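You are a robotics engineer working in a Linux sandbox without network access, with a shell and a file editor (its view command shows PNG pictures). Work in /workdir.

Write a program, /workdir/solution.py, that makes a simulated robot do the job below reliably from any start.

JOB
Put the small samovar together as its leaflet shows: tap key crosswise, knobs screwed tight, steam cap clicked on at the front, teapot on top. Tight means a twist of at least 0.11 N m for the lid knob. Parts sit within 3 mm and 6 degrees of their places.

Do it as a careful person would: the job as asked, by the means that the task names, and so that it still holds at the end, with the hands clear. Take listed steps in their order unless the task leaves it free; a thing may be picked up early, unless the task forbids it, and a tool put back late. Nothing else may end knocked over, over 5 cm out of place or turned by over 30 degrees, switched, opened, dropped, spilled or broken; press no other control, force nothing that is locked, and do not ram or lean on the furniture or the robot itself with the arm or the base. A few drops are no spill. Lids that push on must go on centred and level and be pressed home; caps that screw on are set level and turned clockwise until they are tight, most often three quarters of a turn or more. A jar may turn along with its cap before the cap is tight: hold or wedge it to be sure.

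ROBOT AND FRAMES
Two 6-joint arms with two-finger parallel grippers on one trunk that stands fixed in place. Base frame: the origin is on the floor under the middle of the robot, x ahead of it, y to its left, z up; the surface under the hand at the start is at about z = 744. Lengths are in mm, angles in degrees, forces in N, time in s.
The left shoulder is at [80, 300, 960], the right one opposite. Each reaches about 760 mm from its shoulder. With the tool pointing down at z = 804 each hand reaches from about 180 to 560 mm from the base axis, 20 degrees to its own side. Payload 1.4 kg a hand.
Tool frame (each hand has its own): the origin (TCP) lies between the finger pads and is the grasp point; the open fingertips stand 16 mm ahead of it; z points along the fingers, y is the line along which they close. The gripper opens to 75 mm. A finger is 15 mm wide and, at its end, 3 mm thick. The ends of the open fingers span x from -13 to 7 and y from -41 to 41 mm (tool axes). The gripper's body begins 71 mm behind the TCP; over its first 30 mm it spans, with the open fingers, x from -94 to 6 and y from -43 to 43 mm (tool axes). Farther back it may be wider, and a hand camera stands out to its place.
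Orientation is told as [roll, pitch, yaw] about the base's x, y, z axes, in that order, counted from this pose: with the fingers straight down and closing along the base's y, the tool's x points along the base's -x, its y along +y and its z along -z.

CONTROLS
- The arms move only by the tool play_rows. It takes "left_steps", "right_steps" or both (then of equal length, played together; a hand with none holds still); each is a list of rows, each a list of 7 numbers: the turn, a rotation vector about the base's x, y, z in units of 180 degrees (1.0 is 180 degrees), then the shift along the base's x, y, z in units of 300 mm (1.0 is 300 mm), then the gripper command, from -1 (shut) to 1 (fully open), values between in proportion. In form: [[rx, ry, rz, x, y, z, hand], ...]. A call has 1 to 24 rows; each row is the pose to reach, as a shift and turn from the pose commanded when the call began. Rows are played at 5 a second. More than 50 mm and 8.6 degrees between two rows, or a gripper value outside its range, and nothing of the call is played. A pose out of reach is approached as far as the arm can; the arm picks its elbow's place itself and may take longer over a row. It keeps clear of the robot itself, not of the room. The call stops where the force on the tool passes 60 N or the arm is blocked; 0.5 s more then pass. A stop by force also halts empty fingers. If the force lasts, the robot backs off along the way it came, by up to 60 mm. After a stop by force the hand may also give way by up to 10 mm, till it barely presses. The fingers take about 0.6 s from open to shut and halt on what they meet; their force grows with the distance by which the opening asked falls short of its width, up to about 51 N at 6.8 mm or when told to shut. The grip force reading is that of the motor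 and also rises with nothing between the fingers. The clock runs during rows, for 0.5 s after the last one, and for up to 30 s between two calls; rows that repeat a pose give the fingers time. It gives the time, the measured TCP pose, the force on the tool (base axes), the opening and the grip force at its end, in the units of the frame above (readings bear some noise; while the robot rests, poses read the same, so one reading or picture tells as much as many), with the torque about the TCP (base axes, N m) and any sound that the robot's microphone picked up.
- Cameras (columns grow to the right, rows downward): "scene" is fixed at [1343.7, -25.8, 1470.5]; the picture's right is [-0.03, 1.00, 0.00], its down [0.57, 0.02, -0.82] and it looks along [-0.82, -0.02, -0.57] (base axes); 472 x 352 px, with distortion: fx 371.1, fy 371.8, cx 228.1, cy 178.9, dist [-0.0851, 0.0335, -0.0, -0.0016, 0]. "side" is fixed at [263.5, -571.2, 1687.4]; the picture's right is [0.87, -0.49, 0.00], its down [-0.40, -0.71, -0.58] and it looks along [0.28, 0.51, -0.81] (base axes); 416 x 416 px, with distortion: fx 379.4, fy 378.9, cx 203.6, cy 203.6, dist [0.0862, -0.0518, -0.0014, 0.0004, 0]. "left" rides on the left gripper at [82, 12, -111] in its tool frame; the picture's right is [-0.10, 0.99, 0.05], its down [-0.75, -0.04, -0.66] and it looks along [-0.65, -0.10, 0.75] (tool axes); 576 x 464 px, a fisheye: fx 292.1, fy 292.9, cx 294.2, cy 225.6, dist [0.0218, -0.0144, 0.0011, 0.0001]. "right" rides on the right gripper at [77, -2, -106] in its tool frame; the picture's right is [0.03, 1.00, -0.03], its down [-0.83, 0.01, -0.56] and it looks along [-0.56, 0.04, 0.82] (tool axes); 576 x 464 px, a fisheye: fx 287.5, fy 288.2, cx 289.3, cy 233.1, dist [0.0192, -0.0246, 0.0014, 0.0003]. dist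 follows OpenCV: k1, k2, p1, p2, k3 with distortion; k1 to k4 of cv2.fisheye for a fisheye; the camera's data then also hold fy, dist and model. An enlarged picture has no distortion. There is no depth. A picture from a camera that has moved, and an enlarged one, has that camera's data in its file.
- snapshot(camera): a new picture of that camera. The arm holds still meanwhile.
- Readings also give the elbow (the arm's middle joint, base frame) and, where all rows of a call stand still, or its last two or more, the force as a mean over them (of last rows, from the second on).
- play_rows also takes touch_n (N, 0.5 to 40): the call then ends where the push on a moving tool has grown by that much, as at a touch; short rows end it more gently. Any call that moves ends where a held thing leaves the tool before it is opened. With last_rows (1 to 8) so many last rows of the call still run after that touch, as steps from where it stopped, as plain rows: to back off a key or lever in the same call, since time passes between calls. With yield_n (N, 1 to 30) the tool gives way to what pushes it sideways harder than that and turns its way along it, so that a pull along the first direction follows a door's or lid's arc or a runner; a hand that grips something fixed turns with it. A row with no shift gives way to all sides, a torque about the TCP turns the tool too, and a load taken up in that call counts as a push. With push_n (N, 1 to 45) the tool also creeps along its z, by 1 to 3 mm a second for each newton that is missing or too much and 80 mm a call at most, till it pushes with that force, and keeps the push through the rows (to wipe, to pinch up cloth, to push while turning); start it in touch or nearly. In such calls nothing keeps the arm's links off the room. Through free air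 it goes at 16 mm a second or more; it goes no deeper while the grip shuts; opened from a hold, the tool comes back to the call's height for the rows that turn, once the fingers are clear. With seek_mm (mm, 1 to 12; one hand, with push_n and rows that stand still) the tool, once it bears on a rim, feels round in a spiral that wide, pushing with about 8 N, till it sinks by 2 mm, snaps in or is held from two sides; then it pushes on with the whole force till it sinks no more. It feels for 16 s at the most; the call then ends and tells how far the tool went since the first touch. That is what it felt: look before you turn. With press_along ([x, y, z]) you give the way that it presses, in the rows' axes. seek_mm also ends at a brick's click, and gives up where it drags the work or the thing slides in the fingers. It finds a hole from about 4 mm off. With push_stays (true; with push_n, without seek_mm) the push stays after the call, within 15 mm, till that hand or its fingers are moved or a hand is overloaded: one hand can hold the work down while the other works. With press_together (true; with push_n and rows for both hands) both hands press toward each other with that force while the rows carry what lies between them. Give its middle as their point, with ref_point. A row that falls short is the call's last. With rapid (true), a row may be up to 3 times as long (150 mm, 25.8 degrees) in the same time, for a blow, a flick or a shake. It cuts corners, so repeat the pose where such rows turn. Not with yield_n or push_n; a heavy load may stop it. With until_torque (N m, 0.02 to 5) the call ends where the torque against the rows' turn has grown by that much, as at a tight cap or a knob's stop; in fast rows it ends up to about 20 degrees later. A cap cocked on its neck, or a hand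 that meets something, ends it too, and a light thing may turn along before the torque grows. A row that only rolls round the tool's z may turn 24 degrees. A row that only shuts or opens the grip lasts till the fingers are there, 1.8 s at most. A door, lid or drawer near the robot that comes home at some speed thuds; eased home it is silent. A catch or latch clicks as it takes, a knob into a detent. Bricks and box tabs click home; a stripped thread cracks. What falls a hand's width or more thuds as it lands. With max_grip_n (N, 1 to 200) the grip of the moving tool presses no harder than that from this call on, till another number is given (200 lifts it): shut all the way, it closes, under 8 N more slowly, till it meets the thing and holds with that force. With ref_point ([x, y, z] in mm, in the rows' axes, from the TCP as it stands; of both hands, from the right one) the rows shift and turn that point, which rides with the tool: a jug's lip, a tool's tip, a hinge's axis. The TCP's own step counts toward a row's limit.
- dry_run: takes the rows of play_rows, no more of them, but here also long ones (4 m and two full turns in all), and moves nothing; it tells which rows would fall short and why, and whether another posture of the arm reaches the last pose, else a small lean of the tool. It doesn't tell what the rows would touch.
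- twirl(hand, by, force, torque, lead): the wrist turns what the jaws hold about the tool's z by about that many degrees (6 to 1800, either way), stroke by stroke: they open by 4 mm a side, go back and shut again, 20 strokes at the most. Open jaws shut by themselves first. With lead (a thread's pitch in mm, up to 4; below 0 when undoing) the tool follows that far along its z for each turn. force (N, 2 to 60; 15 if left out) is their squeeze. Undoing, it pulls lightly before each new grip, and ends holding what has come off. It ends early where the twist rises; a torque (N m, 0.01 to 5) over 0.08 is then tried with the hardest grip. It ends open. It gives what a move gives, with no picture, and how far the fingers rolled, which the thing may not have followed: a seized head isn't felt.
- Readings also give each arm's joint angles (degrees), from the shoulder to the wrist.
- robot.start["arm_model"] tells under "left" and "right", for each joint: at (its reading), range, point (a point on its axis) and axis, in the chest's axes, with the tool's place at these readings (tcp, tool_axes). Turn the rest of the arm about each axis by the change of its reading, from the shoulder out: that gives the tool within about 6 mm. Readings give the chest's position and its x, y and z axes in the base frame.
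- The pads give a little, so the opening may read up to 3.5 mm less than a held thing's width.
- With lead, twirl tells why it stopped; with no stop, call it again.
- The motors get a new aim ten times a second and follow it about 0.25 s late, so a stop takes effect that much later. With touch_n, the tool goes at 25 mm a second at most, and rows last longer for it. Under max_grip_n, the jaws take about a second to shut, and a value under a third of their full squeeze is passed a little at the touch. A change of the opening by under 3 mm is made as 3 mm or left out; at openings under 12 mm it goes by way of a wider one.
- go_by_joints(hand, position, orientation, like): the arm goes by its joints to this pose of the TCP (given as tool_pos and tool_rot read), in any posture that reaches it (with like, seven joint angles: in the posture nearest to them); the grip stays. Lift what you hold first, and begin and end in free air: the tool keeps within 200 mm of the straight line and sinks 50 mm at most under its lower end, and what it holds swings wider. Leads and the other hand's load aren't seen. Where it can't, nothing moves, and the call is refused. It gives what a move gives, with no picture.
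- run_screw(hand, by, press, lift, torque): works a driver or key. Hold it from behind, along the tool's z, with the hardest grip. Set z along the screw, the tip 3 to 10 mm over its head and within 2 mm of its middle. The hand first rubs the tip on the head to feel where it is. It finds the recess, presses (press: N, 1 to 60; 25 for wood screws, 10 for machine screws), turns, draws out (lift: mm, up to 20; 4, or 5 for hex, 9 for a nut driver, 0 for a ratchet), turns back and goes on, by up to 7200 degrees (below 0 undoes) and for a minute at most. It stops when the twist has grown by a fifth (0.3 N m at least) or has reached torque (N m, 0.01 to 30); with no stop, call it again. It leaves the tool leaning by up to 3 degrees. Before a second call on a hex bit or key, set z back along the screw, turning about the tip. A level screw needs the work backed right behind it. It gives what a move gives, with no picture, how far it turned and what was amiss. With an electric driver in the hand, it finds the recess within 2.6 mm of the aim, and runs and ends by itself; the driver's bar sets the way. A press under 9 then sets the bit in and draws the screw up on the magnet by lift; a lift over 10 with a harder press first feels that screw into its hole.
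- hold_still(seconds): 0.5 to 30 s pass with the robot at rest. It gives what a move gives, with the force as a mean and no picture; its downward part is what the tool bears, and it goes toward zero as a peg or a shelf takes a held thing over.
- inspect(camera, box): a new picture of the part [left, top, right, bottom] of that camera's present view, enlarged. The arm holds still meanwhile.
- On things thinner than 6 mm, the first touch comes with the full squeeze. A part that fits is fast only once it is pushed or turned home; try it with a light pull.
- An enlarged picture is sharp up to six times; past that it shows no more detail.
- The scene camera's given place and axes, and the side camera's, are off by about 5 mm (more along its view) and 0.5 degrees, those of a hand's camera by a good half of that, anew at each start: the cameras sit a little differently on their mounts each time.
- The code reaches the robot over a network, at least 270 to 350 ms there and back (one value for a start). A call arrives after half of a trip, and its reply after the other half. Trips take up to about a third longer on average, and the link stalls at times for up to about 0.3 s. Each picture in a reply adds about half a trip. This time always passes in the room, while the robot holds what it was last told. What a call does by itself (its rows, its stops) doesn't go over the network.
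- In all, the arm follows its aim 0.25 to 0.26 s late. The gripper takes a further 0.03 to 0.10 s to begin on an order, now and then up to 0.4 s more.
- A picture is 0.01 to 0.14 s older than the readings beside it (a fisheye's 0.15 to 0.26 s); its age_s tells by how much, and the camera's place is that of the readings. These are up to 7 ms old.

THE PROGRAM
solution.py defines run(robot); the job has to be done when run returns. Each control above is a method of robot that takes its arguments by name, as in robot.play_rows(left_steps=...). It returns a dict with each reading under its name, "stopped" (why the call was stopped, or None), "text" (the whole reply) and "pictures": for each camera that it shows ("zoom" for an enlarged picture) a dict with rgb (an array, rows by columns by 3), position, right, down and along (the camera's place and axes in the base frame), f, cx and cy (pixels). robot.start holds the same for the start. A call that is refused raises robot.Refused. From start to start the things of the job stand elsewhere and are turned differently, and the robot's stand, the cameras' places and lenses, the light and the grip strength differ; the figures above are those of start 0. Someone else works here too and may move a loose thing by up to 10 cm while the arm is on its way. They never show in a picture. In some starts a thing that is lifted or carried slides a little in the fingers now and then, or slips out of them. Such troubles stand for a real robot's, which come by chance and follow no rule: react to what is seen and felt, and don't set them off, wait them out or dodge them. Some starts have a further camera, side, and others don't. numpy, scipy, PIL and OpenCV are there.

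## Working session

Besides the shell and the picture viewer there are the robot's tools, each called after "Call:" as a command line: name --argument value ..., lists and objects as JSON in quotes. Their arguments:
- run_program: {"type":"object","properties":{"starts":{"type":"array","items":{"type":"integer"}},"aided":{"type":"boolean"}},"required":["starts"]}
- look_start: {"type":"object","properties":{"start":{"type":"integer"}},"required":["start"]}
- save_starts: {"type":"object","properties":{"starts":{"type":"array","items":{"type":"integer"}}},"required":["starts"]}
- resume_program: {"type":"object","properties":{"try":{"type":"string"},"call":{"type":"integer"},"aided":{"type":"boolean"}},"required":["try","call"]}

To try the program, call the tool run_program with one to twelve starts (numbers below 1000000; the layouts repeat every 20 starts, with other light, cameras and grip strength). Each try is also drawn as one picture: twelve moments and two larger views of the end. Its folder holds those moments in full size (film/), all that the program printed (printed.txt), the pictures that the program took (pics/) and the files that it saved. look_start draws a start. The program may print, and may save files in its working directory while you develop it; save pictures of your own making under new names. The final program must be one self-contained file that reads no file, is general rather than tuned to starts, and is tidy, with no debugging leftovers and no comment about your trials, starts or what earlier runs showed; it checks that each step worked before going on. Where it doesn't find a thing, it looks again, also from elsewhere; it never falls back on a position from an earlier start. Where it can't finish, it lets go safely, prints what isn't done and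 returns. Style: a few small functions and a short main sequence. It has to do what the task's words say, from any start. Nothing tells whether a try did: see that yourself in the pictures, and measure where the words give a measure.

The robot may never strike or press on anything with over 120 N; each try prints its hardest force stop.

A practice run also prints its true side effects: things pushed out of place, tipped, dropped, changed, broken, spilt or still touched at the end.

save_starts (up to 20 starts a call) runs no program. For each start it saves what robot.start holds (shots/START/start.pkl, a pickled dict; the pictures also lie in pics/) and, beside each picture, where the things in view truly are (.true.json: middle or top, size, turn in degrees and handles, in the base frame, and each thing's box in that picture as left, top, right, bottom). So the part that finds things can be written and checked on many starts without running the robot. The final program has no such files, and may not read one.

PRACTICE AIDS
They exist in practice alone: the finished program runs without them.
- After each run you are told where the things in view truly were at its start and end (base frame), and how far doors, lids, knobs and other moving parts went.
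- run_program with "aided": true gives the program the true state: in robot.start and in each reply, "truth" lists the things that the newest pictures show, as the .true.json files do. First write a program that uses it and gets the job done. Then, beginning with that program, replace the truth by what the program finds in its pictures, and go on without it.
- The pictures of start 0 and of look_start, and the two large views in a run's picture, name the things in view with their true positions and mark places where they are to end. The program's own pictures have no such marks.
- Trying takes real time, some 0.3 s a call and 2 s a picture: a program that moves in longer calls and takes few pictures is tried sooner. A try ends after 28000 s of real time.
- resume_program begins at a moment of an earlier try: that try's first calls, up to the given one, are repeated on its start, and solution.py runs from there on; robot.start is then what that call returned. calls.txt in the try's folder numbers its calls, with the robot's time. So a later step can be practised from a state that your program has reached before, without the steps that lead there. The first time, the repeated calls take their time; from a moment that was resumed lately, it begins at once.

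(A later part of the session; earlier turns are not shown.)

```bash
cd /workdir && cat src/g_sight.py src/h_steps.py
```

```text
# ---------------------------------------------------------------- finding things

FAIR, GOOD = 0.25, 0.42


def in_sight(picture, points):
    """The pixels of some points, and which of the points the picture shows."""
    pixels = picture.project(points)
    seen = ((pixels > 0) & (pixels < picture.size - 1)).all(1)
    for shape, place in picture.blockers:
        seen[seen] = ~shape.hides(apply(inv(place), points[seen]), apply(inv(place), picture.pose[:3, 3]))
    return np.round(pixels).astype(int), seen


def tinted(picture, thing, pixels):
    return TINTS[thing.tint](*picture.rgb[pixels[:, 1], pixels[:, 0]].T.astype(float))


def likeness(picture, thing, T):
    """From 0 to 1: how much of a thing would be in sight at this pose, and how far the picture has its colour there."""
    centre = apply(T, thing.shape.centre)
    if norm(centre - picture.pose[:3, 3]) > 500 and any(norm(centre - place) < 15 for place in thing.not_at):
        return 0.0
    pixels, seen = in_sight(picture, apply(T, thing.shape.core.skin))
    return min(tinted(picture, thing, pixels[seen]).sum() / len(seen) / 0.7, 1.0)


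def resting_spread(T, height=0.8):
    """How far the pose of a thing that rests on the table may be from one that was guessed."""
    return [30, 30, height, 1.5, 1.5, 30] if T[2, 2] > 0.99 else [30, 30, max(height, 2.5), 10, 10, 20]


def search(bench, picture, thing, middle, reach, height=0.8):
    """The best fit of a thing that rests, in any of its ways, within reach of a point of the table."""
    picture, shape = bench.blocked(picture, thing), bench.figure(thing)
    cell = max(0.14 * norm(picture.pose[:3, 3] - middle), shape.radius)
    count = int(np.ceil(2 * reach / cell))
    steps = (np.arange(count) - (count - 1) / 2) * 2 * reach / count
    places = [np.r_[middle[:2] + [x, y], bench.level + BOARD_TOP * bool(thing.grips)] for x in steps for y in steps]
    best = Fit(np.eye(4))
    for tilt in thing.tilts:
        period = 360 if tilt else 0 if shape.marks else thing.period
        guesses = [thing.resting(tilt, turn, place) for place in places for turn in np.arange(0, period or 1, 15)]
        starts = []
        for T, _ in candidates(picture, shape.core, guesses, 1.2 * reach / count, level=True)[:200]:
            if len(starts) < 8 and likeness(picture, thing, T) > 0.5:
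                starts.append(2 * [bench.grounded(thing, T, picture.pose[:3, 3])])
        fit = locate([picture], shape, starts, lambda T: resting_spread(T, height), 180,
                     lambda f: f.match * likeness(picture, thing, f.pose))
        fit.match *= likeness(picture, thing, fit.pose)
        best = max(best, fit, key=lambda f: f.match)
    return best


def view_of(bench, camera, point, radius):
    """An enlarged picture from a fixed camera."""
    lens = bench.fixed[camera]
    picture = enlarge(bench.robot, camera, lens, apply(inv(lens.pose), point), radius)
    picture.pose[:3, 3], picture.blockers = lens.pose[:3, 3], [(TRUNK, np.eye(4))]
    return picture


def find_samovar(bench):
    """Finds the samovar, and with it the table's height. The fixed cameras' places are made to agree on it."""
    fits, middle, first = {}, np.array([460.0, -50.0, bench.level + 60]), bench.body.pose is None
    height = 12 if first else 0.8
    for camera in bench.fixed:
        rough = search(bench, view_of(bench, camera, middle, 360), bench.body, middle, 270, height)
        if rough.match > 0.1:
            place = apply(rough.pose, BODY.core.centre)
            fits[camera] = search(bench, view_of(bench, camera, place, 150), bench.body, place, 50, height)
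    best = max(fits.values(), key=lambda f: f.match, default=Fit(np.eye(4)))
    if best.match > FAIR:
        bench.update(bench.body, upright(best.pose, BODY))
    elif first:
        raise Trouble("the samovar is not to be seen")
    if first:
        bench.level = best.pose[2, 3]
        for camera, fit in fits.items():
            bench.fixed[camera].pose[:3, 3] += gap(fit.pose, best.pose)[:3] * (fit.match > FAIR)


def find_board(bench, board, side):
    """Finds the blue board on one side of the samovar by its colour, then by its edges."""
    middle = np.r_[bench.body.pose[:2, 3] + [0, 300 * side], bench.level + BOARD_TOP]
    steps = np.arange(-260, 261, 4.0)
    grid = middle + np.array([(x, y, 0) for y in steps for x in steps])
    votes, pictures = np.zeros(len(grid), np.float32), []
    for camera in bench.fixed:
        pictures.append(bench.blocked(view_of(bench, camera, middle, 300), board))
        pixels, seen = in_sight(pictures[-1], grid)
        votes[seen] += tinted(pictures[-1], board, pixels[seen]) - 0.25
    found = []
    for turn in range(-180, 0, 3):
        inside = (abs(apply(spin(-turn), grid - middle)[:, :2]) < [102, 135]).all(1)
        scores = cv2.filter2D(votes.reshape(len(steps), -1), -1, np.float32(inside).reshape(len(steps), -1),
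                              borderType=cv2.BORDER_CONSTANT)
        found.append((scores.max(), turn, scores.argmax()))
    _, turn, k = max(found)
    T = pose(rot(turn * UP), grid[k] - BOARD_TOP * UP)
    board.pose = refine(pictures[:1], board.shape, T, T, [5, 5, 0.5, 0.2, 0.2, 2], (3, 2, 1.5, 1)).pose


def upright(T, shape):
    """A pose stood upright about the shape's middle."""
    return about(apply(T, shape.centre), rotvec(swing(T[:3, 2], UP))) @ T


def see(bench, arm, thing, reach=8.0, turns=0, detail=None, anchor=True):
    """Looks at a standing thing with a hand's camera. With anchor that puts the hand's pose right, else the thing's.

    reach and turns tell how far it may be from where it is thought to be; detail is a ball to enlarge as well.
    """
    shape, standing = bench.figure(thing), thing.pose[2, 2] > 0.98
    pictures = [bench.blocked(arm.look(thing.centre, 0.9 * shape.radius + reach), thing)]
    steps = min(turns, 90) // 15 * (thing is bench.key)
    twists = 15 * np.arange(-steps, steps + 1) if standing or not turns else (0, -14, 14, 166, 180, 194)
    guesses = [about(thing.centre, twist * UP) @ thing.pose for twist in twists]
    spread = np.r_[np.full(3, reach), 3, 3, 5] if standing else np.r_[np.full(3, reach), 3 + np.full(3, min(turns, 7))]
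    fit, before = fit_near(pictures[0], shape, guesses, reach, spread, turns * standing), arm.pose
    if fit.match < FAIR:
        return fit
    if detail:
        pictures.append(bench.blocked(arm.look(apply(fit.pose @ inv(thing.pose), detail[0]), detail[1]), thing))
        fit = refine(pictures, shape, explore(pictures, shape, fit.pose, fit.pose, spread, 2.5), fit.pose, spread, (1.5, 1.0), 400)
    if standing:
        doubt = np.linalg.inv(fit.information + np.diag(1 / spread ** 2))[3:5, 3:5]
        arm.learn_level(fit.pose[:3, 2], 6 * doubt + 0.15 * np.eye(2))
        for picture in pictures:
            picture.move(arm.pose @ inv(before))
        T = arm.pose @ inv(before) @ fit.pose
        fit = refine(pictures, shape, T, upright(T, shape), [reach, reach, reach, 0.3, 0.3, 5], (1.5, 1.0), 400)
    step = anchor * (apply(thing.pose, shape.core.centre) - apply(fit.pose, shape.core.centre))
    if norm(arm.offset + step) > 40 or arm.knows_errors and norm(step[:2]) > 18:  # it is the thing that has moved
        moving = bench.body if thing.seated else thing
        bench.update(moving, shift(*-step[:2]) @ moving.pose)
        step[:2] = 0
    arm.offset = arm.offset + step
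    bench.update(thing, thing.unspun(shift(*step) @ fit.pose, thing.pose))
    return fit


def spot(bench, arm, thing, reach, turns, detail=None):
    """Sees a part of the samovar, and looks farther round if it is not where it was."""
    if see(bench, arm, thing, reach, turns, detail).match < FAIR and see(bench, arm, thing, 45, 30, detail).match < FAIR:
        raise Trouble(f"the {thing.name} is not where it was")


def see_held(bench, arm, reach=3.0):
    """Looks at the thing in a hand and notes how it sits between the fingers."""
    thing, tool = arm.held, arm.pose
    picture = bench.blocked(arm.look(apply(tool @ arm.hold, thing.shape.centre), 0.9 * thing.shape.radius + reach + 4), thing)
    axes = np.kron(np.eye(2), tool[:3, :3])
    spread = axes @ np.diag([reach, 1.5, reach, 2, 4 + reach / 2, 2]) ** 2 @ axes.T
    pivots = (0, -10, 10) if reach > 5 else (0,)
    fit = fit_near(picture, thing.shape, [tool @ pose(rot([0, a, 0])) @ arm.hold for a in pivots], reach, spread, 12)
    if fit.match > FAIR:
        arm.hold = thing.unspun(inv(arm.pose) @ fit.pose, arm.hold)
    return fit


def find(bench, thing):
    """Finds a loose part with the fixed cameras: where it was last, or by its board."""
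    best = Fit(np.eye(4))
    for place, camera in itertools.product([thing.home.pose[:3, 3], *thing.last_near], bench.fixed):
        place = np.r_[place[:2], bench.level]
        if (camera, *place) not in bench.views:
            bench.views[(camera, *place)] = view_of(bench, camera, place, 200)
        best = max(best, search(bench, bench.views[(camera, *place)], thing, place, 175), key=lambda f: f.match)
        if best.match > GOOD:
            break
    if best.match > (GOOD if thing.sure else FAIR):
        thing.pose, thing.sure = best.pose, best.match > GOOD
    return best


def find_nearby(bench, arm, thing, place, reach):
    """Looks for a loose part near a place with a hand's camera. Tells whether it is there."""
    place = np.r_[place[:2], bench.level + BOARD_TOP]
    fit = search(bench, arm.look(place, reach + thing.shape.radius), thing, place, reach, 5)
    if fit.match > GOOD - 0.07:
        thing.pose = fit.pose
    return thing.pose is fit.pose


def survey(bench):
    """Finds everything on the table, the large things first."""
    bench.views.clear()
    find_samovar(bench)
    for board, side in zip(bench.boards, (1, -1)):
        find_board(bench, board, side)
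    for thing in sorted(bench.parts, key=lambda t: -t.shape.radius):
        if not thing.seated and not bench.holder(thing):
            find(bench, thing)


# ---------------------------------------------------------------- handling

TIGHT = 0.11  # N m


def parking(arm):
    return aimed(65 * arm.side, 25, [230, 630 * arm.side, 1060])


def make_way(arm):
    """Takes an arm from its starting pose up and out of the cameras' view."""
    up = aimed(heading(arm.pose[:3, 3] - arm.base), 25, [*arm.pose[:2, 3], 1060])
    arm.follow(glide([arm.pose, up, aimed(30 * arm.side, 25, [370, 480 * arm.side, 1060]), parking(arm)], arm.base), 45)


def travel(bench, arm, goal):
    """Takes a hand to a goal by a clear way."""
    arm.follow(route(bench, arm, goal), 40)


def parked(arm):
    return norm(gap(arm.pose, parking(arm))[:3]) < 60


def park(bench, arm):
    if not parked(arm):
        travel(bench, arm, parking(arm))


def overlook(bench, arm, turn):
    """Takes a hand to where its camera has the whole samovar in view."""
    base = bench.body.pose[:3, 3]
    bearing = heading(base - arm.base) + turn
    tools = np.array([aimed(bearing, 35, base + rot(bearing * UP) @ [-back, 0, 290]) for back in range(120, 400, 10)])
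    travel(bench, arm, tools[np.minimum(posture(arm.base, tools)[0], 6).argmax()])


def get_bearings(bench, arm):
    """Learns an arm's errors from two looks at the samovar, before it goes near anything."""
    for turn in (25, -20):
        overlook(bench, arm, turn)
        if arm.finger_match < 0.33:
            arm.find_fingers()
        if see(bench, arm, bench.body, 45, 180).match > FAIR:
            arm.knows_errors = True


def take_hold(arm, thing, tool, width):
    """Shuts the fingers on a thing, at a tool pose close by."""
    if not arm.settle(tool, 1.0):
        raise Trouble("the fingers have met something")
    hold = inv(arm.pose) @ thing.pose
    arm.set_grip(0, max_grip_n=thing.squeeze)
    if abs(arm.opening + 1.5 - width) > 3.5:
        arm.set_grip(width + PLAY)
        raise Trouble("the fingers have missed it")
    arm.held, arm.hold, arm.width = thing, hold, width


def lookout(bench, place):
    """The arm and the tool pose that give the clearest view of a place on the table."""
    options, obstacles = [], bench.obstacles(with_boards=False)
    for arm in bench.arms:
        tools = np.array([aimed(heading(place - arm.base) + turn, lean, place) @ shift(-18, 0, -172)
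                          for turn in range(-80, 81, 20) for lean in range(-30, 51, 10)])
        sight = place + np.linspace(0.15, 0.9, 12)[:, None] * ((tools @ arm.mount)[:, None, :3, 3] - place)
        room = np.minimum(posture(arm.base, tools)[0], clearance(bench, arm, tools, WIDE_OPEN, obstacles)[:, 0] - 15)
        merit = room + 0.3 * distance_of(sight, np.zeros(12), obstacles) - 20 * tools[:, 2, 2] - norm(place - arm.base) / 50
        options += [(m, arm, tool) for m, tool in zip(merit[room > 4], tools[room > 4])]
    return max(options, key=lambda option: option[0], default=(0, None, None))[1:]


def call_up(bench, arm):
    """Gets an arm ready for work, and the other one out of its way."""
    park(bench, bench.arms[arm is bench.arms[0]])
    if not arm.knows_errors:
        get_bearings(bench, arm)


def seek(bench, thing):
    """Looks for a missing part with the hands' cameras, in the likeliest places first."""
    hints = [*thing.last_near, thing.home.pose[:3, 3]]
    places = [np.r_[hints[0][:2] + [x, y], bench.level] for x in range(-360, 361, 120) for y in range(-600, 601, 120)]
    places.sort(key=lambda place: min(norm((place - hint)[:2]) for hint in hints))
    for place in [p for p in places if 170 < p[0] < 720 and norm((p - bench.body.pose[:3, 3])[:2]) > 45][:14]:
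        arm, tool = lookout(bench, place)
        if arm:
            call_up(bench, arm)
            travel(bench, arm, tool)
            if find_nearby(bench, arm, thing, place, 90):
                return
    raise Trouble("it is nowhere to be seen")


def make_out(bench, arm, thing, reach):
    """Finds a part with the camera of a hand that has come for it."""
    if thing.seated:
        misfit(bench, arm, thing, reach)
    elif see(bench, arm, thing, reach, 180).match < FAIR:
        if not any(find_nearby(bench, arm, thing, thing.centre, wider) for wider in (45, 120)):
            thing.not_at.append(thing.centre)
            thing.lose(thing.centre)
            raise Trouble("it is not where it was")
    thing.sure = True


def misfit(bench, arm, thing, reach=15.0):
    """Looks at a seated part and at what it sits on. Gives the angle by which it is turned from its place."""
    for at_parent, at_thing in [((reach, 25), (6, 25)), ((45, 85), (15, 180))][not thing.sure:]:
        spot(bench, arm, thing.parent, *at_parent)
        if see(bench, arm, thing, *at_thing, anchor=False).match > FAIR:
            break
    else:
        if not (thing.sure or thing.done or thing.tight):
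            thing.lose(thing.centre)
        thing.sure = False
        raise Trouble("it is not to be seen on its seat")
    error, fast = gap(thing.goal, thing.pose), thing.done or thing.tight or thing.fastens and thing.sure
    thing.sure = True
    if norm(error[:3]) > 6 + thing.rest * thing.fastens and not fast:
        thing.seated = False
        raise Trouble("it does not sit in its place")
    return wrap(error[5], thing.period) if thing.period else 0


def approach(bench, thing, planner):
    """Brings a hand, with open fingers, just short of the grasp that a planner picks. Gives the planner's move."""
    for reach in (25, 15, 15, 15, 15):
        move, expected = planner(bench, thing), thing.pose
        if move.cost > 50:
            raise Trouble("no grasp is in reach")
        arm = move.arm
        call_up(bench, arm)
        travel(bench, arm, vantage(thing.pose @ move.grasp, move.width))
        arm.set_grip(move.width + PLAY)
        make_out(bench, arm, thing, reach)
        tools = np.array([thing.pose @ move.grasp])
        room = min(posture(arm.base, tools)[0][0], clearance(bench, arm, tools, arm.grip, [])[0, 0] + 6)
        if norm(gap(expected, thing.pose)) < 5 and room > 1:
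            break
    else:
        raise Trouble("it does not lie still")
    travel(bench, arm, backed_off(thing.pose @ move.grasp, move.width, 26))
    arm.settle(backed_off(thing.pose @ move.grasp, move.width, 22), 2.0)
    if see(bench, arm, thing).match < FAIR:
        raise Trouble("it is not to be seen from close by")
    arm.creep(backed_off(thing.pose @ move.grasp, move.width, 20))
    return move


def pick(bench, thing):
    """Takes a part up for its next move, and gives that move."""
    move = approach(bench, thing, plan)
    take_hold(move.arm, thing, thing.pose @ move.grasp, move.width)
    thing.seated = False
    move.arm.move(raised(move.arm.pose, 32))
    see_held(bench, move.arm, 6)
    return move


def placing(bench, arm, goal, rise, skews):
    """The pose, of all that look like a goal or are skewed from it, in which the held thing is easiest to set down."""
    goals = np.array([[goal @ spin(skew + turn) for turn in range(0, 360, arm.held.period or 5)] for skew in skews])
    costs = [awkwardness(bench, arm, arm.held, alike[0], alike @ inv(arm.hold), arm.width, rise) + cost
             for cost, alike in zip(skews.values(), goals)]
    return goals.reshape(-1, 4, 4)[np.argmin(costs)]


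def let_go(bench, arm):
    """Takes back any push and opens the fingers."""
    thing = arm.held
    if not thing.seated:
        thing.pose = arm.pose @ arm.hold
    arm.ease()
    arm.held = None
    arm.set_grip(arm.width + PLAY)


def release(bench, arm):
    """Lets go of the held thing and draws the hand back."""
    if arm.held:
        let_go(bench, arm)
    arm.creep(arm.pose, backed_off(arm.pose, arm.width, 30), vantage(arm.pose, arm.width))


def set_down(bench, arm, goal):
    """Sets the held thing down for a new grasp."""
    goal = placing(bench, arm, goal, 30, {0: 0})
    travel(bench, arm, raised(goal, 25) @ inv(arm.hold))
    see_held(bench, arm, 6)
    arm.settle(raised(goal, 10) @ inv(arm.hold), 1.2)
    arm.lower(goal @ inv(arm.hold), 12)
    release(bench, arm)


def line_up(bench, arm):
    """Brings the held part just over its seat. Gives the pose that it is to have there."""
    thing = arm.held
    turn = inv(thing.goal) @ placing(bench, arm, thing.goal, thing.depth + 25, thing.skews)

    def over(height):
        return raised(thing.goal @ turn, thing.depth + height) @ inv(arm.hold)

    travel(bench, arm, over(30))
    for reach, turns in [(20, 10)] + 3 * [(5, 0)]:
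        if see_held(bench, arm, 8).match < FAIR and see_held(bench, arm, 15).match < FAIR:
            raise Trouble("it is not to be seen between the fingers")
        spot(bench, arm, thing.parent, reach, turns, (thing.goal[:3, 3] + thing.depth * UP, 35))
        in_line = reach == 5 and norm(gap(arm.pose, over(7))[:2]) < 2.5
        arm.settle(over(7), 0.7 if in_line else 1.2)
        if in_line:
            break
    return thing.goal @ turn


def sink(arm, tool):
    """Lowers the held part till the tool is at a pose, rubbing it round where it is held up. Gives the height left."""
    left, before = arm.lower(tool), np.inf
    while 2.5 < left < before - 1.5:
        arm.rub(raised(tool, left), 2.5)
        left, before = gap(tool, arm.pose)[2], left
        if left < before - 1.5:
            left = arm.lower(tool)
    if left < 4 and not arm.held.loose_fit:
        arm.rub(tool, 0)
    return gap(tool, arm.pose)[2]


def insert(bench, arm):
    """Sets the held part into its seat, as far as it goes without force."""
    thing = arm.held
    for attempt, distance in enumerate((0, 0, 1.5, 1.5, 1.5, 2.5, 2.5, 2.5)):
        aside = shift(*(rot(137.5 * attempt * UP) @ [distance, 0, 0]))
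        goal = raised(line_up(bench, arm), thing.rest)
        left = sink(arm, aside @ goal @ inv(arm.hold))
        if left < 2.5:
            thing.pose, thing.seated = goal, True
            return
        arm.move(raised(arm.pose, max(thing.depth - thing.rest - left, 0) + 14))
    raise Trouble("it does not go into its seat")


def seat(bench, thing):
    """Takes a loose part to its seat, by way of stopovers if need be. Gives the arm that has set it there."""
    if thing.pose is None:
        seek(bench, thing)
    for _ in range(4):
        if not bench.holder(thing):
            move = pick(bench, thing)
            if move.stopover is not None:
                set_down(bench, move.arm, move.stopover)
    arm = bench.holder(thing)
    if not arm:
        raise Trouble("no grasp suits its seat")
    insert(bench, arm)
    release(bench, arm)
    return arm


def stroke(bench, arm, sweep, drift):
    """Turns the held knob clockwise and leads it back by its drift. Near the thread's end it goes in short steps and
    presses the samovar to the table. Tells whether the twist has stayed over TIGHT."""
    knob, start = arm.held, arm.pose
    angle, excess, last = 0, 0.0, knob.turned >= FREE_THREAD
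    while angle < sweep + 10 * (excess > 0):
        step = sweep if not last else 4 if excess else 8
        arm.creep(*[shift(*(-drift * a / sweep)) @ about(knob.centre, -a * UP) @ start for a in range(angle, angle + step + 1, 2)],
                  push=steadying(bench, knob, 18 if last else 7))
        angle, knob.turned = angle + step, knob.turned + step
        excess = max(excess + arm.twist - TIGHT, 0) * last
        if excess > 0.15:
            return True
    return False


def wind(bench, knob, end):
    """Turns a knob on its stud, stroke by stroke, till it is tight or has turned by end degrees in all. Gives the arm."""
    move = approach(bench, knob, plan_strokes)
    arm, place = move.arm, knob.centre
    while True:
        take_hold(arm, knob, knob.pose @ move.grasp, move.width)
        knob.tight = stroke(bench, arm, min(move.sweep, end - knob.turned), (knob.centre - place)[:2])
        if knob.tight or knob.turned >= end:
            release(bench, arm)
            return arm
        let_go(bench, arm)
        arm.follow([about(knob.centre, -a * UP) @ knob.pose @ move.grasp for a in range(move.sweep, -1, -5)], 9)
        if see(bench, arm, knob, anchor=False).match < FAIR:
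            raise Trouble("it is not to be seen on its stud")


def screw_tight(bench, knob):
    """Runs a knob down its stud, then tightens it. Gives the arm."""
    if knob.turned < FREE_THREAD:
        wind(bench, knob, FREE_THREAD)
    arm = wind(bench, knob, knob.turned + FREE_THREAD)
    if not knob.tight:
        knob.sure = False
        raise Trouble("it does not come tight")
    knob.pose = knob.goal
    return arm


def press_home(bench, cap):
    """Presses the steam cap onto its vent, harder and harder till it clicks. Gives the arm.

    The grip slackens along with the push, so that the fingers cannot prise the cap off again.
    """
    move = approach(bench, cap, plan_press)
    arm = move.arm
    take_hold(arm, cap, cap.pose @ move.grasp, move.width)
    tool, force = raised(arm.pose, -2), 0
    while force < 8 or not bench.clicked and force < 60 and arm.load < 46:
        force += 4
        arm.play(arm.rows([tool], 4, steadying(bench, cap, force)))
    for force in range(force - 4, -1, -4):
        arm.play(arm.rows([tool], 4, steadying(bench, cap, force)), max_grip_n=force + 4)
    release(bench, arm)
    if not bench.clicked:
        raise Trouble("it has not clicked on")
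    cap.pose = cap.goal
    return arm


def straighten(bench, thing, turn):
    """Turns a seated part about its axis. One that fits loosely is raised a little for that, and centred. Gives the arm."""
    step = np.r_[gap(thing.pose, thing.goal)[:2] * thing.loose_fit, 0, 0, 0, turn]
    move = approach(bench, thing, partial(plan_turn, turn=turn))
    arm, start = move.arm, raised(thing.pose, thing.rest)
    take_hold(arm, thing, thing.pose @ move.grasp, move.width)
    if thing.loose_fit:
        see_held(bench, arm)
    path = [moved(start, share * step) @ inv(arm.hold) for share in np.linspace(0, 1, 8)]
    arm.creep(*path)
    arm.settle(path[-1], 0.7 if thing.loose_fit else 1.0)
    bench.update(thing, moved(thing.pose, step))
    release(bench, arm)
    return arm


def sweep_round(bench, key):
    """Turns the seated key farther than a hand can turn with it: one finger pushes a wing along. Gives the arm."""
    move = approach(bench, key, plan_sweep)
    arm, tool, wing = move.arm, key.pose @ move.grasp, key.pose[:3, 0]
    across, ahead = tool[:3, 1], np.cross(tool[:3, 1], UP)
    aside = -7.5 * across * np.sign(across @ (wing * (wing @ ahead) + 0.3 * bench.body.pose[:3, 1]))
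    start = shift(*(aside - 26 * ahead)) @ tool
    arm.creep(raised(start, 20))
    arm.set_grip(25)
    arm.settle(start, 1.0)
    arm.creep(shift(*(aside + 4 * ahead)) @ tool)
    key.pose = key.pose @ spin(gap(key.pose, key.goal)[5])
    take_hold(arm, key, tool, 6)
    release(bench, arm)
    return arm


def check_seat(bench, arm, thing):
    """Makes sure that a part sits in its place, and sets it straight if need be. Gives the arm that is at it."""
    leeway = 1.0
    for _ in range(9):
        if thing is bench.pot:
            overlook(bench, arm, 0)
        turn = misfit(bench, arm, thing)
        if max(abs(turn) / thing.turn_tolerance, norm(gap(thing.goal, thing.pose)[:2]) / thing.shift_tolerance) < leeway:
            if not thing.loose_fit:
                bench.update(thing, thing.goal @ spin(turn))
            return arm
        leeway = min(leeway + 0.15 * (abs(turn) < 15), 1.45)
        far_off = thing is bench.key and abs(turn) > 45
        arm = sweep_round(bench, thing) if far_off else straighten(bench, thing, -np.clip(turn, -35, 35))
    raise Trouble("it does not sit straight")


def install(bench, thing):
    """Puts a part in its place, makes it fast and checks it."""
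    arm = None if thing.seated else seat(bench, thing)
    if thing in bench.knobs and not thing.tight:
        arm = screw_tight(bench, thing)
    if thing is bench.cap and not bench.clicked:
        arm = press_home(bench, thing)
    arm = check_seat(bench, arm or approach(bench, thing, plan_turn).arm, thing)
    if thing in (bench.knobs[1], bench.cap):
        check_seat(bench, arm, bench.lid)


def withdraw(bench, arm):
    """Frees a hand from what it is at, and takes it out of the way."""
    for attempt in range(4):
        with contextlib.suppress(Trouble, bench.robot.Refused):
            if parked(arm):
                return
            if attempt % 2 or arm.held and not arm.held.seated:
                arm.move(raised(arm.pose, arm.held.depth + 15 if arm.held else 40))
            elif attempt == 0:
                release(bench, arm)
            park(bench, arm)


def persist(bench, thing):
    """Installs a part. After any trouble the hands withdraw, and everything is looked for anew."""
    while not thing.done:
        try:
            install(bench, thing)
            thing.done = True
        except (Trouble, bench.robot.Refused) as trouble:
            print(f"{thing.name}: {trouble}")
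            thing.failures += 1
            if thing.failures > 6:
                raise
            for arm in bench.arms:
                withdraw(bench, arm)
            survey(bench)


def finish(bench):
    """Puts back what a hand still holds, takes the hands clear and tells what is not done."""
    for arm in bench.arms:
        with contextlib.suppress(Trouble, bench.robot.Refused):
            if arm.held and not arm.held.seated:
                set_down(bench, arm, arm.held.pose)
        withdraw(bench, arm)
    missing = [thing.name for thing in bench.parts if not thing.done]
    print("Not done: " + ", ".join(missing) if missing else "The samovar is put together.")


def run(robot):
    bench = Bench(robot)
    try:
        for arm in bench.arms:
            make_way(arm)
        survey(bench)
        for thing in bench.parts:
            persist(bench, thing)
    except (Trouble, robot.Refused) as trouble:
        print(f"Giving up: {trouble}")
    finish(bench)
```

```bash
cd /workdir && cat src/a_geometry.py src/b_dev.py src/d_arm.py
```

```text
"""Puts the small samovar together in the order of its leaflet.

Every part is a simple solid model. Its outline is fitted to enlarged pictures of the hands' cameras, which tells where
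the part lies from the fingers, whatever the motors read. Lengths are in mm, angles in degrees, poses are 4 x 4 matrices.
"""
import contextlib
import copy
import heapq
import itertools
import re
from functools import cached_property, lru_cache, partial

import cv2
import numpy as np
from scipy.spatial import ConvexHull
from scipy.spatial.transform import Rotation

UP = np.array([0.0, 0.0, 1.0])
HANDS = ("left", "right")
norm = np.linalg.norm


class Trouble(Exception):
    """A step has not worked."""


# ---------------------------------------------------------------- poses

def rot(vector):
    return Rotation.from_rotvec(np.radians(vector)).as_matrix()


def rotvec(R):
    return np.degrees(Rotation.from_matrix(R[:3, :3]).as_rotvec())


def pose(R=np.eye(3), at=(0, 0, 0)):
    T = np.eye(4)
    T[:3, :3], T[:3, 3] = R, at
    return T


def shift(x=0.0, y=0.0, z=0.0):
    return pose(at=(x, y, z))


def spin(angle):
    return pose(rot(angle * UP))


def about(point, vector):
    """The turn by a rotation vector about a point."""
    R = rot(vector)
    return pose(R, point - R @ point)


def inv(T):
    return pose(T[:3, :3].T, -T[:3, :3].T @ T[:3, 3])


def apply(T, points):
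    return np.asarray(points, float) @ T[:3, :3].T + T[:3, 3]


def unit(v):
    return v / (norm(v, axis=-1, keepdims=True) + 1e-12)


def wrap(angle, period=360):
    return (angle + period / 2) % period - period / 2


def heading(v):
    return np.degrees(np.arctan2(v[1], v[0]))


def angle_between(a, b):
    return np.degrees(np.arctan2(norm(np.cross(a, b)), np.dot(a, b)))


def swing(a, b):
    """The least rotation that takes direction a to direction b."""
    return rot(unit(np.cross(a, b)) * angle_between(a, b))


def moved(T, step):
    """T shifted by step[:3] and turned about its own origin by step[3:], both in the outer axes."""
    return pose(rot(step[3:]) @ T[:3, :3], T[:3, 3] + step[:3])


def raised(T, height):
    return shift(z=height) @ T


def gap(A, B):
    """The step that moves pose A to pose B."""
    return np.r_[B[:3, 3] - A[:3, 3], rotvec(B[:3, :3] @ A[:3, :3].T)]


# ---------------------------------------------------------------- solids
# A solid has a bounding ball, a signed distance and edges. An edge is a row of: its two ends, the normals of its two
# faces, whether it is convex and whether it is a crease.

class Lathe:
    """A profile of (radius, height), running anticlockwise, turned about an axis.

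    Sharp corners show as lines. A third value in a corner overrules that: 1 for a line, 0 for smooth, None for unseen.
    """

    def __init__(self, profile, at=(0, 0, 0), axis=UP, sides=40):
        self.corners, self.sides = profile, sides
        self.profile = np.array([c[:2] for c in profile], float)
        self.frame = pose(swing(UP, unit(np.array(axis, float))), at)
        self.low, self.high = self.profile[:, 1].min(), self.profile[:, 1].max()
        self.centre = apply(self.frame, (self.low + self.high) / 2 * UP)
        self.radius = np.hypot(self.profile[:, 0].max(), (self.high - self.low) / 2)

    @cached_property
    def edges(self):
        def ring(radius, height, offset=0.0):
            a = (np.arange(self.sides) + offset) * 2 * np.pi / self.sides
            return np.c_[radius * np.cos(a), radius * np.sin(a), np.full(self.sides, height)]

        def add(a, b, n1, n2, convex, crease):
            R = self.frame[:3, :3]
            rows.append(np.c_[apply(self.frame, a), apply(self.frame, b), n1 @ R.T, n2 @ R.T,
                              np.tile([convex, crease], (self.sides, 1))])

        rows, ahead = [], np.roll(self.profile, -1, 0)
        along = unit(ahead - self.profile)
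        for i, corner in enumerate(self.corners):
            (r0, z0), (r1, z1) = along[i - 1], along[i]
            crease = corner[2] if len(corner) > 2 else r0 * r1 + z0 * z1 < 0.9
            if corner[0] > 0 and crease is not None:
                add(ring(*corner[:2]), ring(*corner[:2], 1), ring(z0, -r0, 0.5), ring(z1, -r1, 0.5),
                    r0 * z1 - z0 * r1 > -1e-6, crease)
            if z1 > 0.05:
                add(ring(*corner[:2]), ring(*ahead[i]), ring(z1, -r1, -0.5), ring(z1, -r1, 0.5), True, False)
        return np.vstack(rows)

    @cached_property
    def field(self):
        size = np.ceil([4 * (self.high - self.low) + 240, 4 * self.profile[:, 0].max() + 120]).astype(int)
        mask = np.zeros(size, np.uint8)
        cv2.fillPoly(mask, [np.round(64 * (self.profile - [0, self.low - 30])).astype(np.int32)], 1, shift=4)
        return (cv2.distanceTransform(1 - mask, cv2.DIST_L2, 5) - np.maximum(
            cv2.distanceTransform(mask, cv2.DIST_L2, 5) - 1, 0)) / 4

    def distance(self, points):
        q = apply(inv(self.frame), points)
        row, column = 4 * (q[..., 2] - self.low + 30) + 0.5, 4 * np.hypot(q[..., 0], q[..., 1]) + 0.5
        i, k = np.clip(row, 0, self.field.shape[0] - 1), np.minimum(column, self.field.shape[1] - 1)
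        return self.field[i.astype(int), k.astype(int)] + np.maximum(abs(row - i), column - k) / 4


class Hull:
    """The convex solid round some points."""

    def __init__(self, points):
        points = np.array(points, float)
        hull = ConvexHull(points)
        self.planes = np.unique(hull.equations.round(5), axis=0)
        self.centre = (points.min(0) + points.max(0)) / 2
        self.radius = norm(points - self.centre, axis=1).max()
        normal = hull.equations[:, :3]
        self.edges = np.array([
            np.r_[points[np.delete(hull.simplices[i], k)].ravel(), normal[i], normal[j], 1, normal[i] @ normal[j] < 0.9]
            for i, around in enumerate(hull.neighbors) for k, j in enumerate(around)
            if i < j and normal[i] @ normal[j] < 0.9999])

    def distance(self, points):
        return (points @ self.planes[:, :3].T + self.planes[:, 3]).max(-1)


class Placed:
    """A solid at another pose."""

    def __init__(self, solid, T):
        self.solid, self.back, self.centre, self.radius = solid, inv(T), apply(T, solid.centre), solid.radius
        a, b, first, second, flags = np.split(solid.edges, [3, 6, 9, 12], axis=1)
        self.edges = np.c_[apply(T, a), apply(T, b), first @ T[:3, :3].T, second @ T[:3, :3].T, flags]

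    def distance(self, points):
        return self.solid.distance(apply(self.back, points))


def box(xs, ys, zs):
    return Hull(list(itertools.product(xs, ys, zs)))


def rod(a, b, radius, end_radius=None, ends=1):
    """A round bar from a to b; ends tells whether its ends show as lines."""
    length = norm(np.subtract(b, a))
    profile = [(0, 0), (radius, 0, ends), (end_radius or radius, length, ends), (0, length)]
    return Lathe(profile, a, np.subtract(b, a), 24)


def tube(points):
    """A bent bar through points of (x, y, z, radius)."""
    return [rod(a[:3], b[:3], a[3], b[3], None) for a, b in zip(points, points[1:])]


class Shape:
    """A thing made of solids.

    Its marks are the solids that show how an otherwise round thing is turned. Its bulk only takes up room.
    """

    def __init__(self, *solids, marks=(), bulk=()):
        self.solids, self.plain, self.marked = [*solids, *marks, *bulk], solids, marks
        self.edges = np.vstack([s.edges for s in (*solids, *marks)])
        self.core = Shape(*solids, bulk=bulk) if marks else self
        self.marks = Shape(*marks, bulk=(*solids, *bulk)) if marks else None
        corners = np.vstack([self.edges[:, :3], self.edges[:, 3:6]])
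        self.centre = (corners.min(0) + corners.max(0)) / 2
        self.corners = corners[ConvexHull(corners).vertices]
        self.radius = norm(self.corners - self.centre, axis=1).max()

    @cached_property
    def balls(self):
        """Rows of (x, y, z, radius) that fill the thing."""
        step = self.radius / 4.5
        grid = self.centre + step * np.array(list(itertools.product(range(-5, 6), repeat=3)))
        depth = self.distance(grid)
        return np.c_[grid, 0.6 * step - np.maximum(depth, 0)][depth < 0.55 * step]

    @cached_property
    def skin(self):
        """Some points spread through the thing's material."""
        points = self.centre + self.radius * np.random.default_rng(0).uniform(-1, 1, (20000, 3))
        return points[self.distance(points) < 0][:80]

    def distance(self, points, reach=30.0):
        """The distance of each point from the thing, up to reach."""
        result = np.full(len(points), float(reach))
        for solid in self.solids:
            near = norm(points - solid.centre, axis=1) < solid.radius + reach
            if near.any():
                result[near] = np.minimum(result[near], solid.distance(points[near]))
        return result

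    def hides(self, points, eye):
        """Which of the points the thing hides from the eye."""
        hidden = np.zeros(len(points), bool)
        way, length = unit(eye - points), norm(eye - points, axis=1)
        for solid in self.solids:
            middle = ((solid.centre - points) * way).sum(1)
            half = solid.radius ** 2 - ((solid.centre - points) ** 2).sum(1) + middle ** 2
            half = np.sqrt(np.maximum(half, 0))
            first, last = np.maximum(middle - half, 0), np.minimum(middle + half, length)
            test = np.flatnonzero((last > first) & ~hidden)
            if len(test):
                steps = np.linspace(0, 1, int(np.clip(solid.radius, 12, 48))) ** 1.4
                depth = first[test, None] + (last - first)[test, None] * steps
                hidden[test] = solid.distance(points[test, None] + depth[..., None] * way[test, None]).min(1) < -0.4
        return hidden


import sys; sys.path.insert(0, '/workdir/dev')
import models as M
from functools import lru_cache
PAR = M.params()
SH = {n: M.build(n, PAR[n]) for n in PAR if n != 'fingers'}
@lru_cache(None)
def fingers(opening): return M.build('fingers', PAR['fingers'], opening)
BODY, KEY, LID, KNOB, CAP, CROWN, POT, POT_LID, BOARD = (SH[n] for n in 'body key lid knob cap crown pot potlid board'.split())
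RING_BOARD = M.build('board', PAR['board'], 1)
RING = Shape(RING_BOARD.solids[-1])


# ---------------------------------------------------------------- arms

DOWN = np.diag([-1.0, 1.0, -1.0])
LIMITS = np.array([[-148, -88, 24, -88, 2, -118], [173, 118, 175, 88, 178, 118]])
UPPER_ARM, FOREARM, WRIST, HAND_LENGTH, HAND_OFFSET = 264.0, 252.2, 74.0, 166.3, 44.0
STIFFNESS = np.radians([80, 80, 80, 10, 10, 10]) * 1000  # N mm per degree
QUIVER = np.array([0.35, 0.85, -0.85, -1.1, 0.5, 0.4])  # degrees that shake each joint free of its friction
WIDE_OPEN = 75.0
FINGERTIP = np.array([3.5, 0, 15.5])  # the corner that is lowest when the fingers lean forward


def aimed(bearing, lean, at=(0, 0, 0)):
    """A tool pose with level jaws, whose fingers point down and lean forward by lean toward a bearing."""
    return pose(rot(bearing * UP) @ rot([0, -lean, 0]) @ DOWN, at)


def posture(base, T):
    """For tool poses T of the arm at base: the degrees left to the nearest joint limit, the places of the elbow and
    the wrist's two hinges, and the axes of the wrist's three joints."""
    x, z = T[..., :3, 0], T[..., :3, 2]
    hinge = T[..., :3, 3] - HAND_OFFSET * x - HAND_LENGTH * z - base
    out = unit(hinge * [1, 1, 0])
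    across = np.cross(UP, out)
    pitch = np.arctan2(-z[..., 2], (z * out).sum(-1))
    ahead = out * np.cos(pitch)[..., None] - UP * np.sin(pitch)[..., None]
    wrist = hinge - WRIST * ahead
    r, h = (wrist * out).sum(-1) - 20, wrist[..., 2]
    bend = np.arccos(np.clip((r * r + h * h - UPPER_ARM ** 2 - FOREARM ** 2) / (2 * UPPER_ARM * FOREARM), -1, 1))
    lift = np.arctan2(h, r) + np.arctan2(FOREARM * np.sin(bend), UPPER_ARM + FOREARM * np.cos(bend))
    elbow = out * (20 + UPPER_ARM * np.cos(lift))[..., None] + UP * (UPPER_ARM * np.sin(lift))[..., None]
    pin = np.cross(across, ahead)
    roll = np.arctan2((np.cross(pin, x) * z).sum(-1), (pin * x).sum(-1))
    swivel = np.arctan2(out[..., 1], out[..., 0]) * -np.sign(base[1])
    sway = np.arcsin(np.clip((z * across).sum(-1), -1, 1))
    joints = np.degrees(np.stack([swivel, -lift, bend, pitch + lift - bend, sway, roll], -1)) + [0, 90, 13.8, -13.8, 90, 0]
    room = np.minimum((joints - LIMITS[0]) * [1, 1, 0.5, 1, 1, 1], LIMITS[1] - joints).min(-1)
    return room, base + np.stack([elbow, wrist, hinge], -2), np.stack([across, pin, z], -1)


def joint_axes(base, T):
    """A point on each joint's axis, and the axes, from the shoulder out."""
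    _, (elbow, wrist, hinge), axes = posture(base, T)
    across, pin, z = axes.T
    points = [base, base + 20 * np.cross(across, UP), elbow, wrist, hinge, hinge]
    return np.array(points), np.array([UP, across, across, across, pin, z])


def bent(base, T, angles):
    """A tool pose after the joints have turned on by some angles."""
    for point, axis, angle in reversed(list(zip(*joint_axes(base, T), angles))):
        T = about(point, angle * axis) @ T
    return T


def yielding(base, T, point, force):
    """By how many degrees the soft joints give way when the tool exerts a force at a point."""
    points, axes = joint_axes(base, T)
    return (np.cross(point - points, force) * axes).sum(1) / STIFFNESS


def glide(poses, base, length=8.0, angle=2.0):
    """Closely spaced poses through the given ones. The tool turns about the upright as the arm's joints allow."""
    path = [poses[0]]
    for A, B in zip(poses, poses[1:]):
        middle = heading(A[:3, 3] + B[:3, 3] - 2 * base)
        turn = wrap(heading(B[:, 1]) - 90 - middle) - wrap(heading(A[:, 1]) - 90 - middle)
        rest = rotvec(rot(-turn * UP) @ B[:3, :3] @ A[:3, :3].T)
        count = int(max(norm(B[:3, 3] - A[:3, 3]) / length, np.hypot(turn, norm(rest)) / angle)) + 1
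        share = np.arange(1, count + 1)[:, None] / count
        stretch = np.tile(np.eye(4), (count, 1, 1))
        stretch[:, :3, :3] = rot(share * turn * UP) @ rot(share * rest) @ A[:3, :3]
        stretch[:, :3, 3] = A[:3, 3] + share * (B[:3, 3] - A[:3, 3])
        path += list(stretch)


class Arm:
    """One arm with its camera. Its pose is the motors' reading, put right by what its pictures have shown."""

    def __init__(self, robot, hand, sounds):
        self.robot, self.hand, self.sounds = robot, hand, sounds
        self.side = 1 if hand == "left" else -1
        self.shoulder = np.array([60.0, 300.0 * self.side, 960.0])
        self.offset, self.slack, self.doubt = np.zeros(3), np.zeros(6), np.diag([0, 0.8, 0.8, 2.5, 2, 2.5]) ** 2
        self.held, self.hold, self.width, self.grip, self.knows_errors = None, None, 0.0, WIDE_OPEN, False
        self.take_in(robot.start)
        self.aim, self.sag, self.push = self.read, np.zeros(6), np.zeros(3)
        self.lens = Lens(robot.snapshot(camera=hand)["pictures"][hand])
        self.mount = self.told_mount = inv(self.read) @ self.lens.pose
        self.finger_match = 0.15
        self.find_fingers()

    def find_fingers(self):
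        """Puts the camera's place on the hand right by where it sees the fingers."""
        picture = self.look(self.pose[:3, 3], 58)
        (shape, T), = picture.blockers
        picture.blockers = []
        fit = fit_near(picture, shape, [T], 10, [3, 3, 3, 0.2, 0.2, 0.2], grain=0.015)
        if fit.match > self.finger_match:
            self.mount, self.finger_match = inv(fit.pose) @ T @ self.mount, fit.match

    def take_in(self, reply):
        turn = Rotation.from_euler("xyz", reply[f"{self.hand}_tool_rot"], degrees=True).as_matrix()
        self.read = pose(turn @ DOWN, reply[f"{self.hand}_tool_pos"])
        self.opening, self.reply = reply[f"{self.hand}_opening"], reply

    @property
    def base(self):
        return self.shoulder + self.offset

    @property
    def pose(self):
        return shift(*self.offset) @ bent(self.shoulder, self.read, self.slack)

    def aim_for(self, T, push):
        """The pose to command, so that the soft joints bring the tool to T, bear the held thing and push with a force."""
        point, force = apply(T, FINGERTIP), push
        if self.held:
            point, force = (T @ self.hold)[:3, 3], push + self.held.weight * UP * (not self.held.seated)
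        return moved(shift(*-self.offset) @ bent(self.base, T, yielding(self.base, T, point, force) - self.slack), self.sag)

    @property
    def twist(self):
        """The torque (N m) against a clockwise turn about the upright."""
        return self.reply[f"{self.hand}_moment"][2]

    @property
    def load(self):
        """The force (N) with which the tool presses down."""
        return self.reply[f"{self.hand}_force"][2]

    def learn_level(self, up, spread):
        """Learns the joints' errors from a direction that was seen and is known to be the upright."""
        axes, before = joint_axes(self.shoulder, self.read)[1].T[:2], self.pose
        self.doubt = self.doubt + np.diag([0, 0, 0, 0.02, 0.02, 0.02])
        error, weight = rotvec(swing(up, UP))[:2], np.linalg.inv(axes @ self.doubt @ axes.T + spread)
        if error @ weight @ error < 12:
            gain = self.doubt @ axes.T @ weight
            self.slack, self.doubt = self.slack + gain @ error, self.doubt - gain @ axes @ self.doubt
            self.offset = self.offset - gap(before, self.pose)[:3]

    def play(self, aims, **options):
        """Commands poses, one to a row."""
        steps = np.array([gap(self.aim, T) for T in aims])
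        rows = np.c_[steps[:, 3:] / 180, steps[:, :3] / 300, np.full(len(aims), 2 * self.grip / WIDE_OPEN - 1)]
        self.take_in(self.robot.play_rows(**{f"{self.hand}_steps": rows.tolist()}, **options))
        cut_short = self.reply["stopped"] or "out of reach" * ("out of reach" in self.reply["text"])
        self.aim, self.push = (self.read, np.zeros(3)) if cut_short else (aims[-1], self.push)
        self.sounds += re.findall("snap|pop", " ".join(re.findall("heard:.*", self.reply["text"])))
        if self.held and (self.opening < 0.4 * self.width or "left the tool" in cut_short):
            self.held.slip((self.pose @ self.hold)[:3, 3])
            self.held = None
            raise Trouble("it has slipped out of the fingers")
        if cut_short:
            raise Trouble(f"the {self.hand} arm has stopped short: {cut_short}")

    def rows(self, path, pace, push=np.zeros(3)):
        """The aims that take up a push and lead along a path by up to pace mm a row, with a gentle start and end."""
        ramp, self.push = np.linspace(self.push, push, int(norm(push - self.push) / 2) + 1)[1:], push
        aims = [self.aim] + [self.aim_for(path[0], force) for force in ramp] + [self.aim_for(T, push) for T in path]
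        sizes = [gap(A, B) for A, B in zip(aims, aims[1:])]
        way = np.r_[0, np.cumsum([max(norm(s[:3]) / pace, norm(s[3:]) / min(pace, 7.5), 1e-6) for s in sizes])]
        speeds = np.ones(int(way[-1]) + 2)
        speeds[[0, -1]] = 0.5
        marks = np.interp(np.cumsum(speeds) / speeds.sum() * way[-1], way, np.arange(len(way)))
        return [moved(aims[k], sizes[k] * (m - k)) for m in marks for k in [min(int(m), len(sizes) - 1)]]

    def follow(self, path, pace):
        rows = self.rows(path, pace)
        for first in range(0, len(rows), 22):
            self.play(rows[first:first + 22])

    def move(self, T):
        self.follow(glide([self.pose, T], self.base), 9)

    def creep(self, *path, push=np.zeros(3), pace=5.0):
        """Moves slowly along a short path. A fading quiver of the joints brings the tool to rest in spite of their friction."""
        rows = self.rows(path, pace, push)
        rows += [rows[-1]] * 13
        rows = [bent(self.shoulder, T, QUIVER * (-1) ** k * min(k / 15, 1)) for k, T in enumerate(rows[::-1])][::-1]
        for last in range((len(rows) - 1) % 24 + 1, len(rows) + 1, 24):
            self.play(rows[max(last - 24, 0):last])

    def ease(self):
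        """Takes back any push."""
        self.follow([self.pose], 7)

    def settle(self, T, within=0.7):
        """Moves to a pose close by and learns by how much the soft joints fall short. Tells whether the way was free."""
        before = self.sag
        for _ in range(5):
            self.creep(T)
            error = gap(self.pose, T)
            if norm(error[:2]) < within and abs(error[2]) < 1.3 * within and norm(error[3:]) < within:
                break
            self.sag = self.sag + error * (0.9 if norm(error[:3]) > 2 else 0.6)
            if norm((self.sag - before)[:3]) > 14:
                self.sag = before
                self.ease()
                return False
        return True

    def lower(self, T, beyond=0.0):
        """Lowers the tool to a pose, or up to some way beyond it, till it is held up. Gives the height that is left."""
        height = gap(T, self.pose)[2]
        while height > -beyond and gap(T, self.pose)[2] < height + 3:
            height = max(height - 4.5, -beyond)
            self.creep(raised(T, height))
        return gap(T, self.pose)[2]

    def rub(self, T, radius):
        """Pushes down lightly while the tool spirals out from a pose and back to it."""
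        spiral = [shift(*(rot(a * UP) @ [radius * np.sin(np.radians(a / 4)), 0, 0])) @ T for a in range(0, 721, 30)]
        self.creep(*spiral, push=-2.5 * UP, pace=1.2)

    def set_grip(self, opening, **options):
        before, self.grip = self.grip, float(np.clip(opening, 0, WIDE_OPEN))
        if options or self.grip != before:
            self.play([self.aim], **options)

    def look(self, point, radius):
        """An enlarged picture of a ball, which knows where the camera and the fingers are."""
        picture = enlarge(self.robot, self.hand, self.lens, apply(inv(self.pose @ self.mount), point), radius)
        self.read = picture.pose @ inv(self.told_mount)
        picture.pose = self.pose @ self.mount
        picture.blockers = [(fingers(round(self.opening)), self.pose)]
        return picture
```

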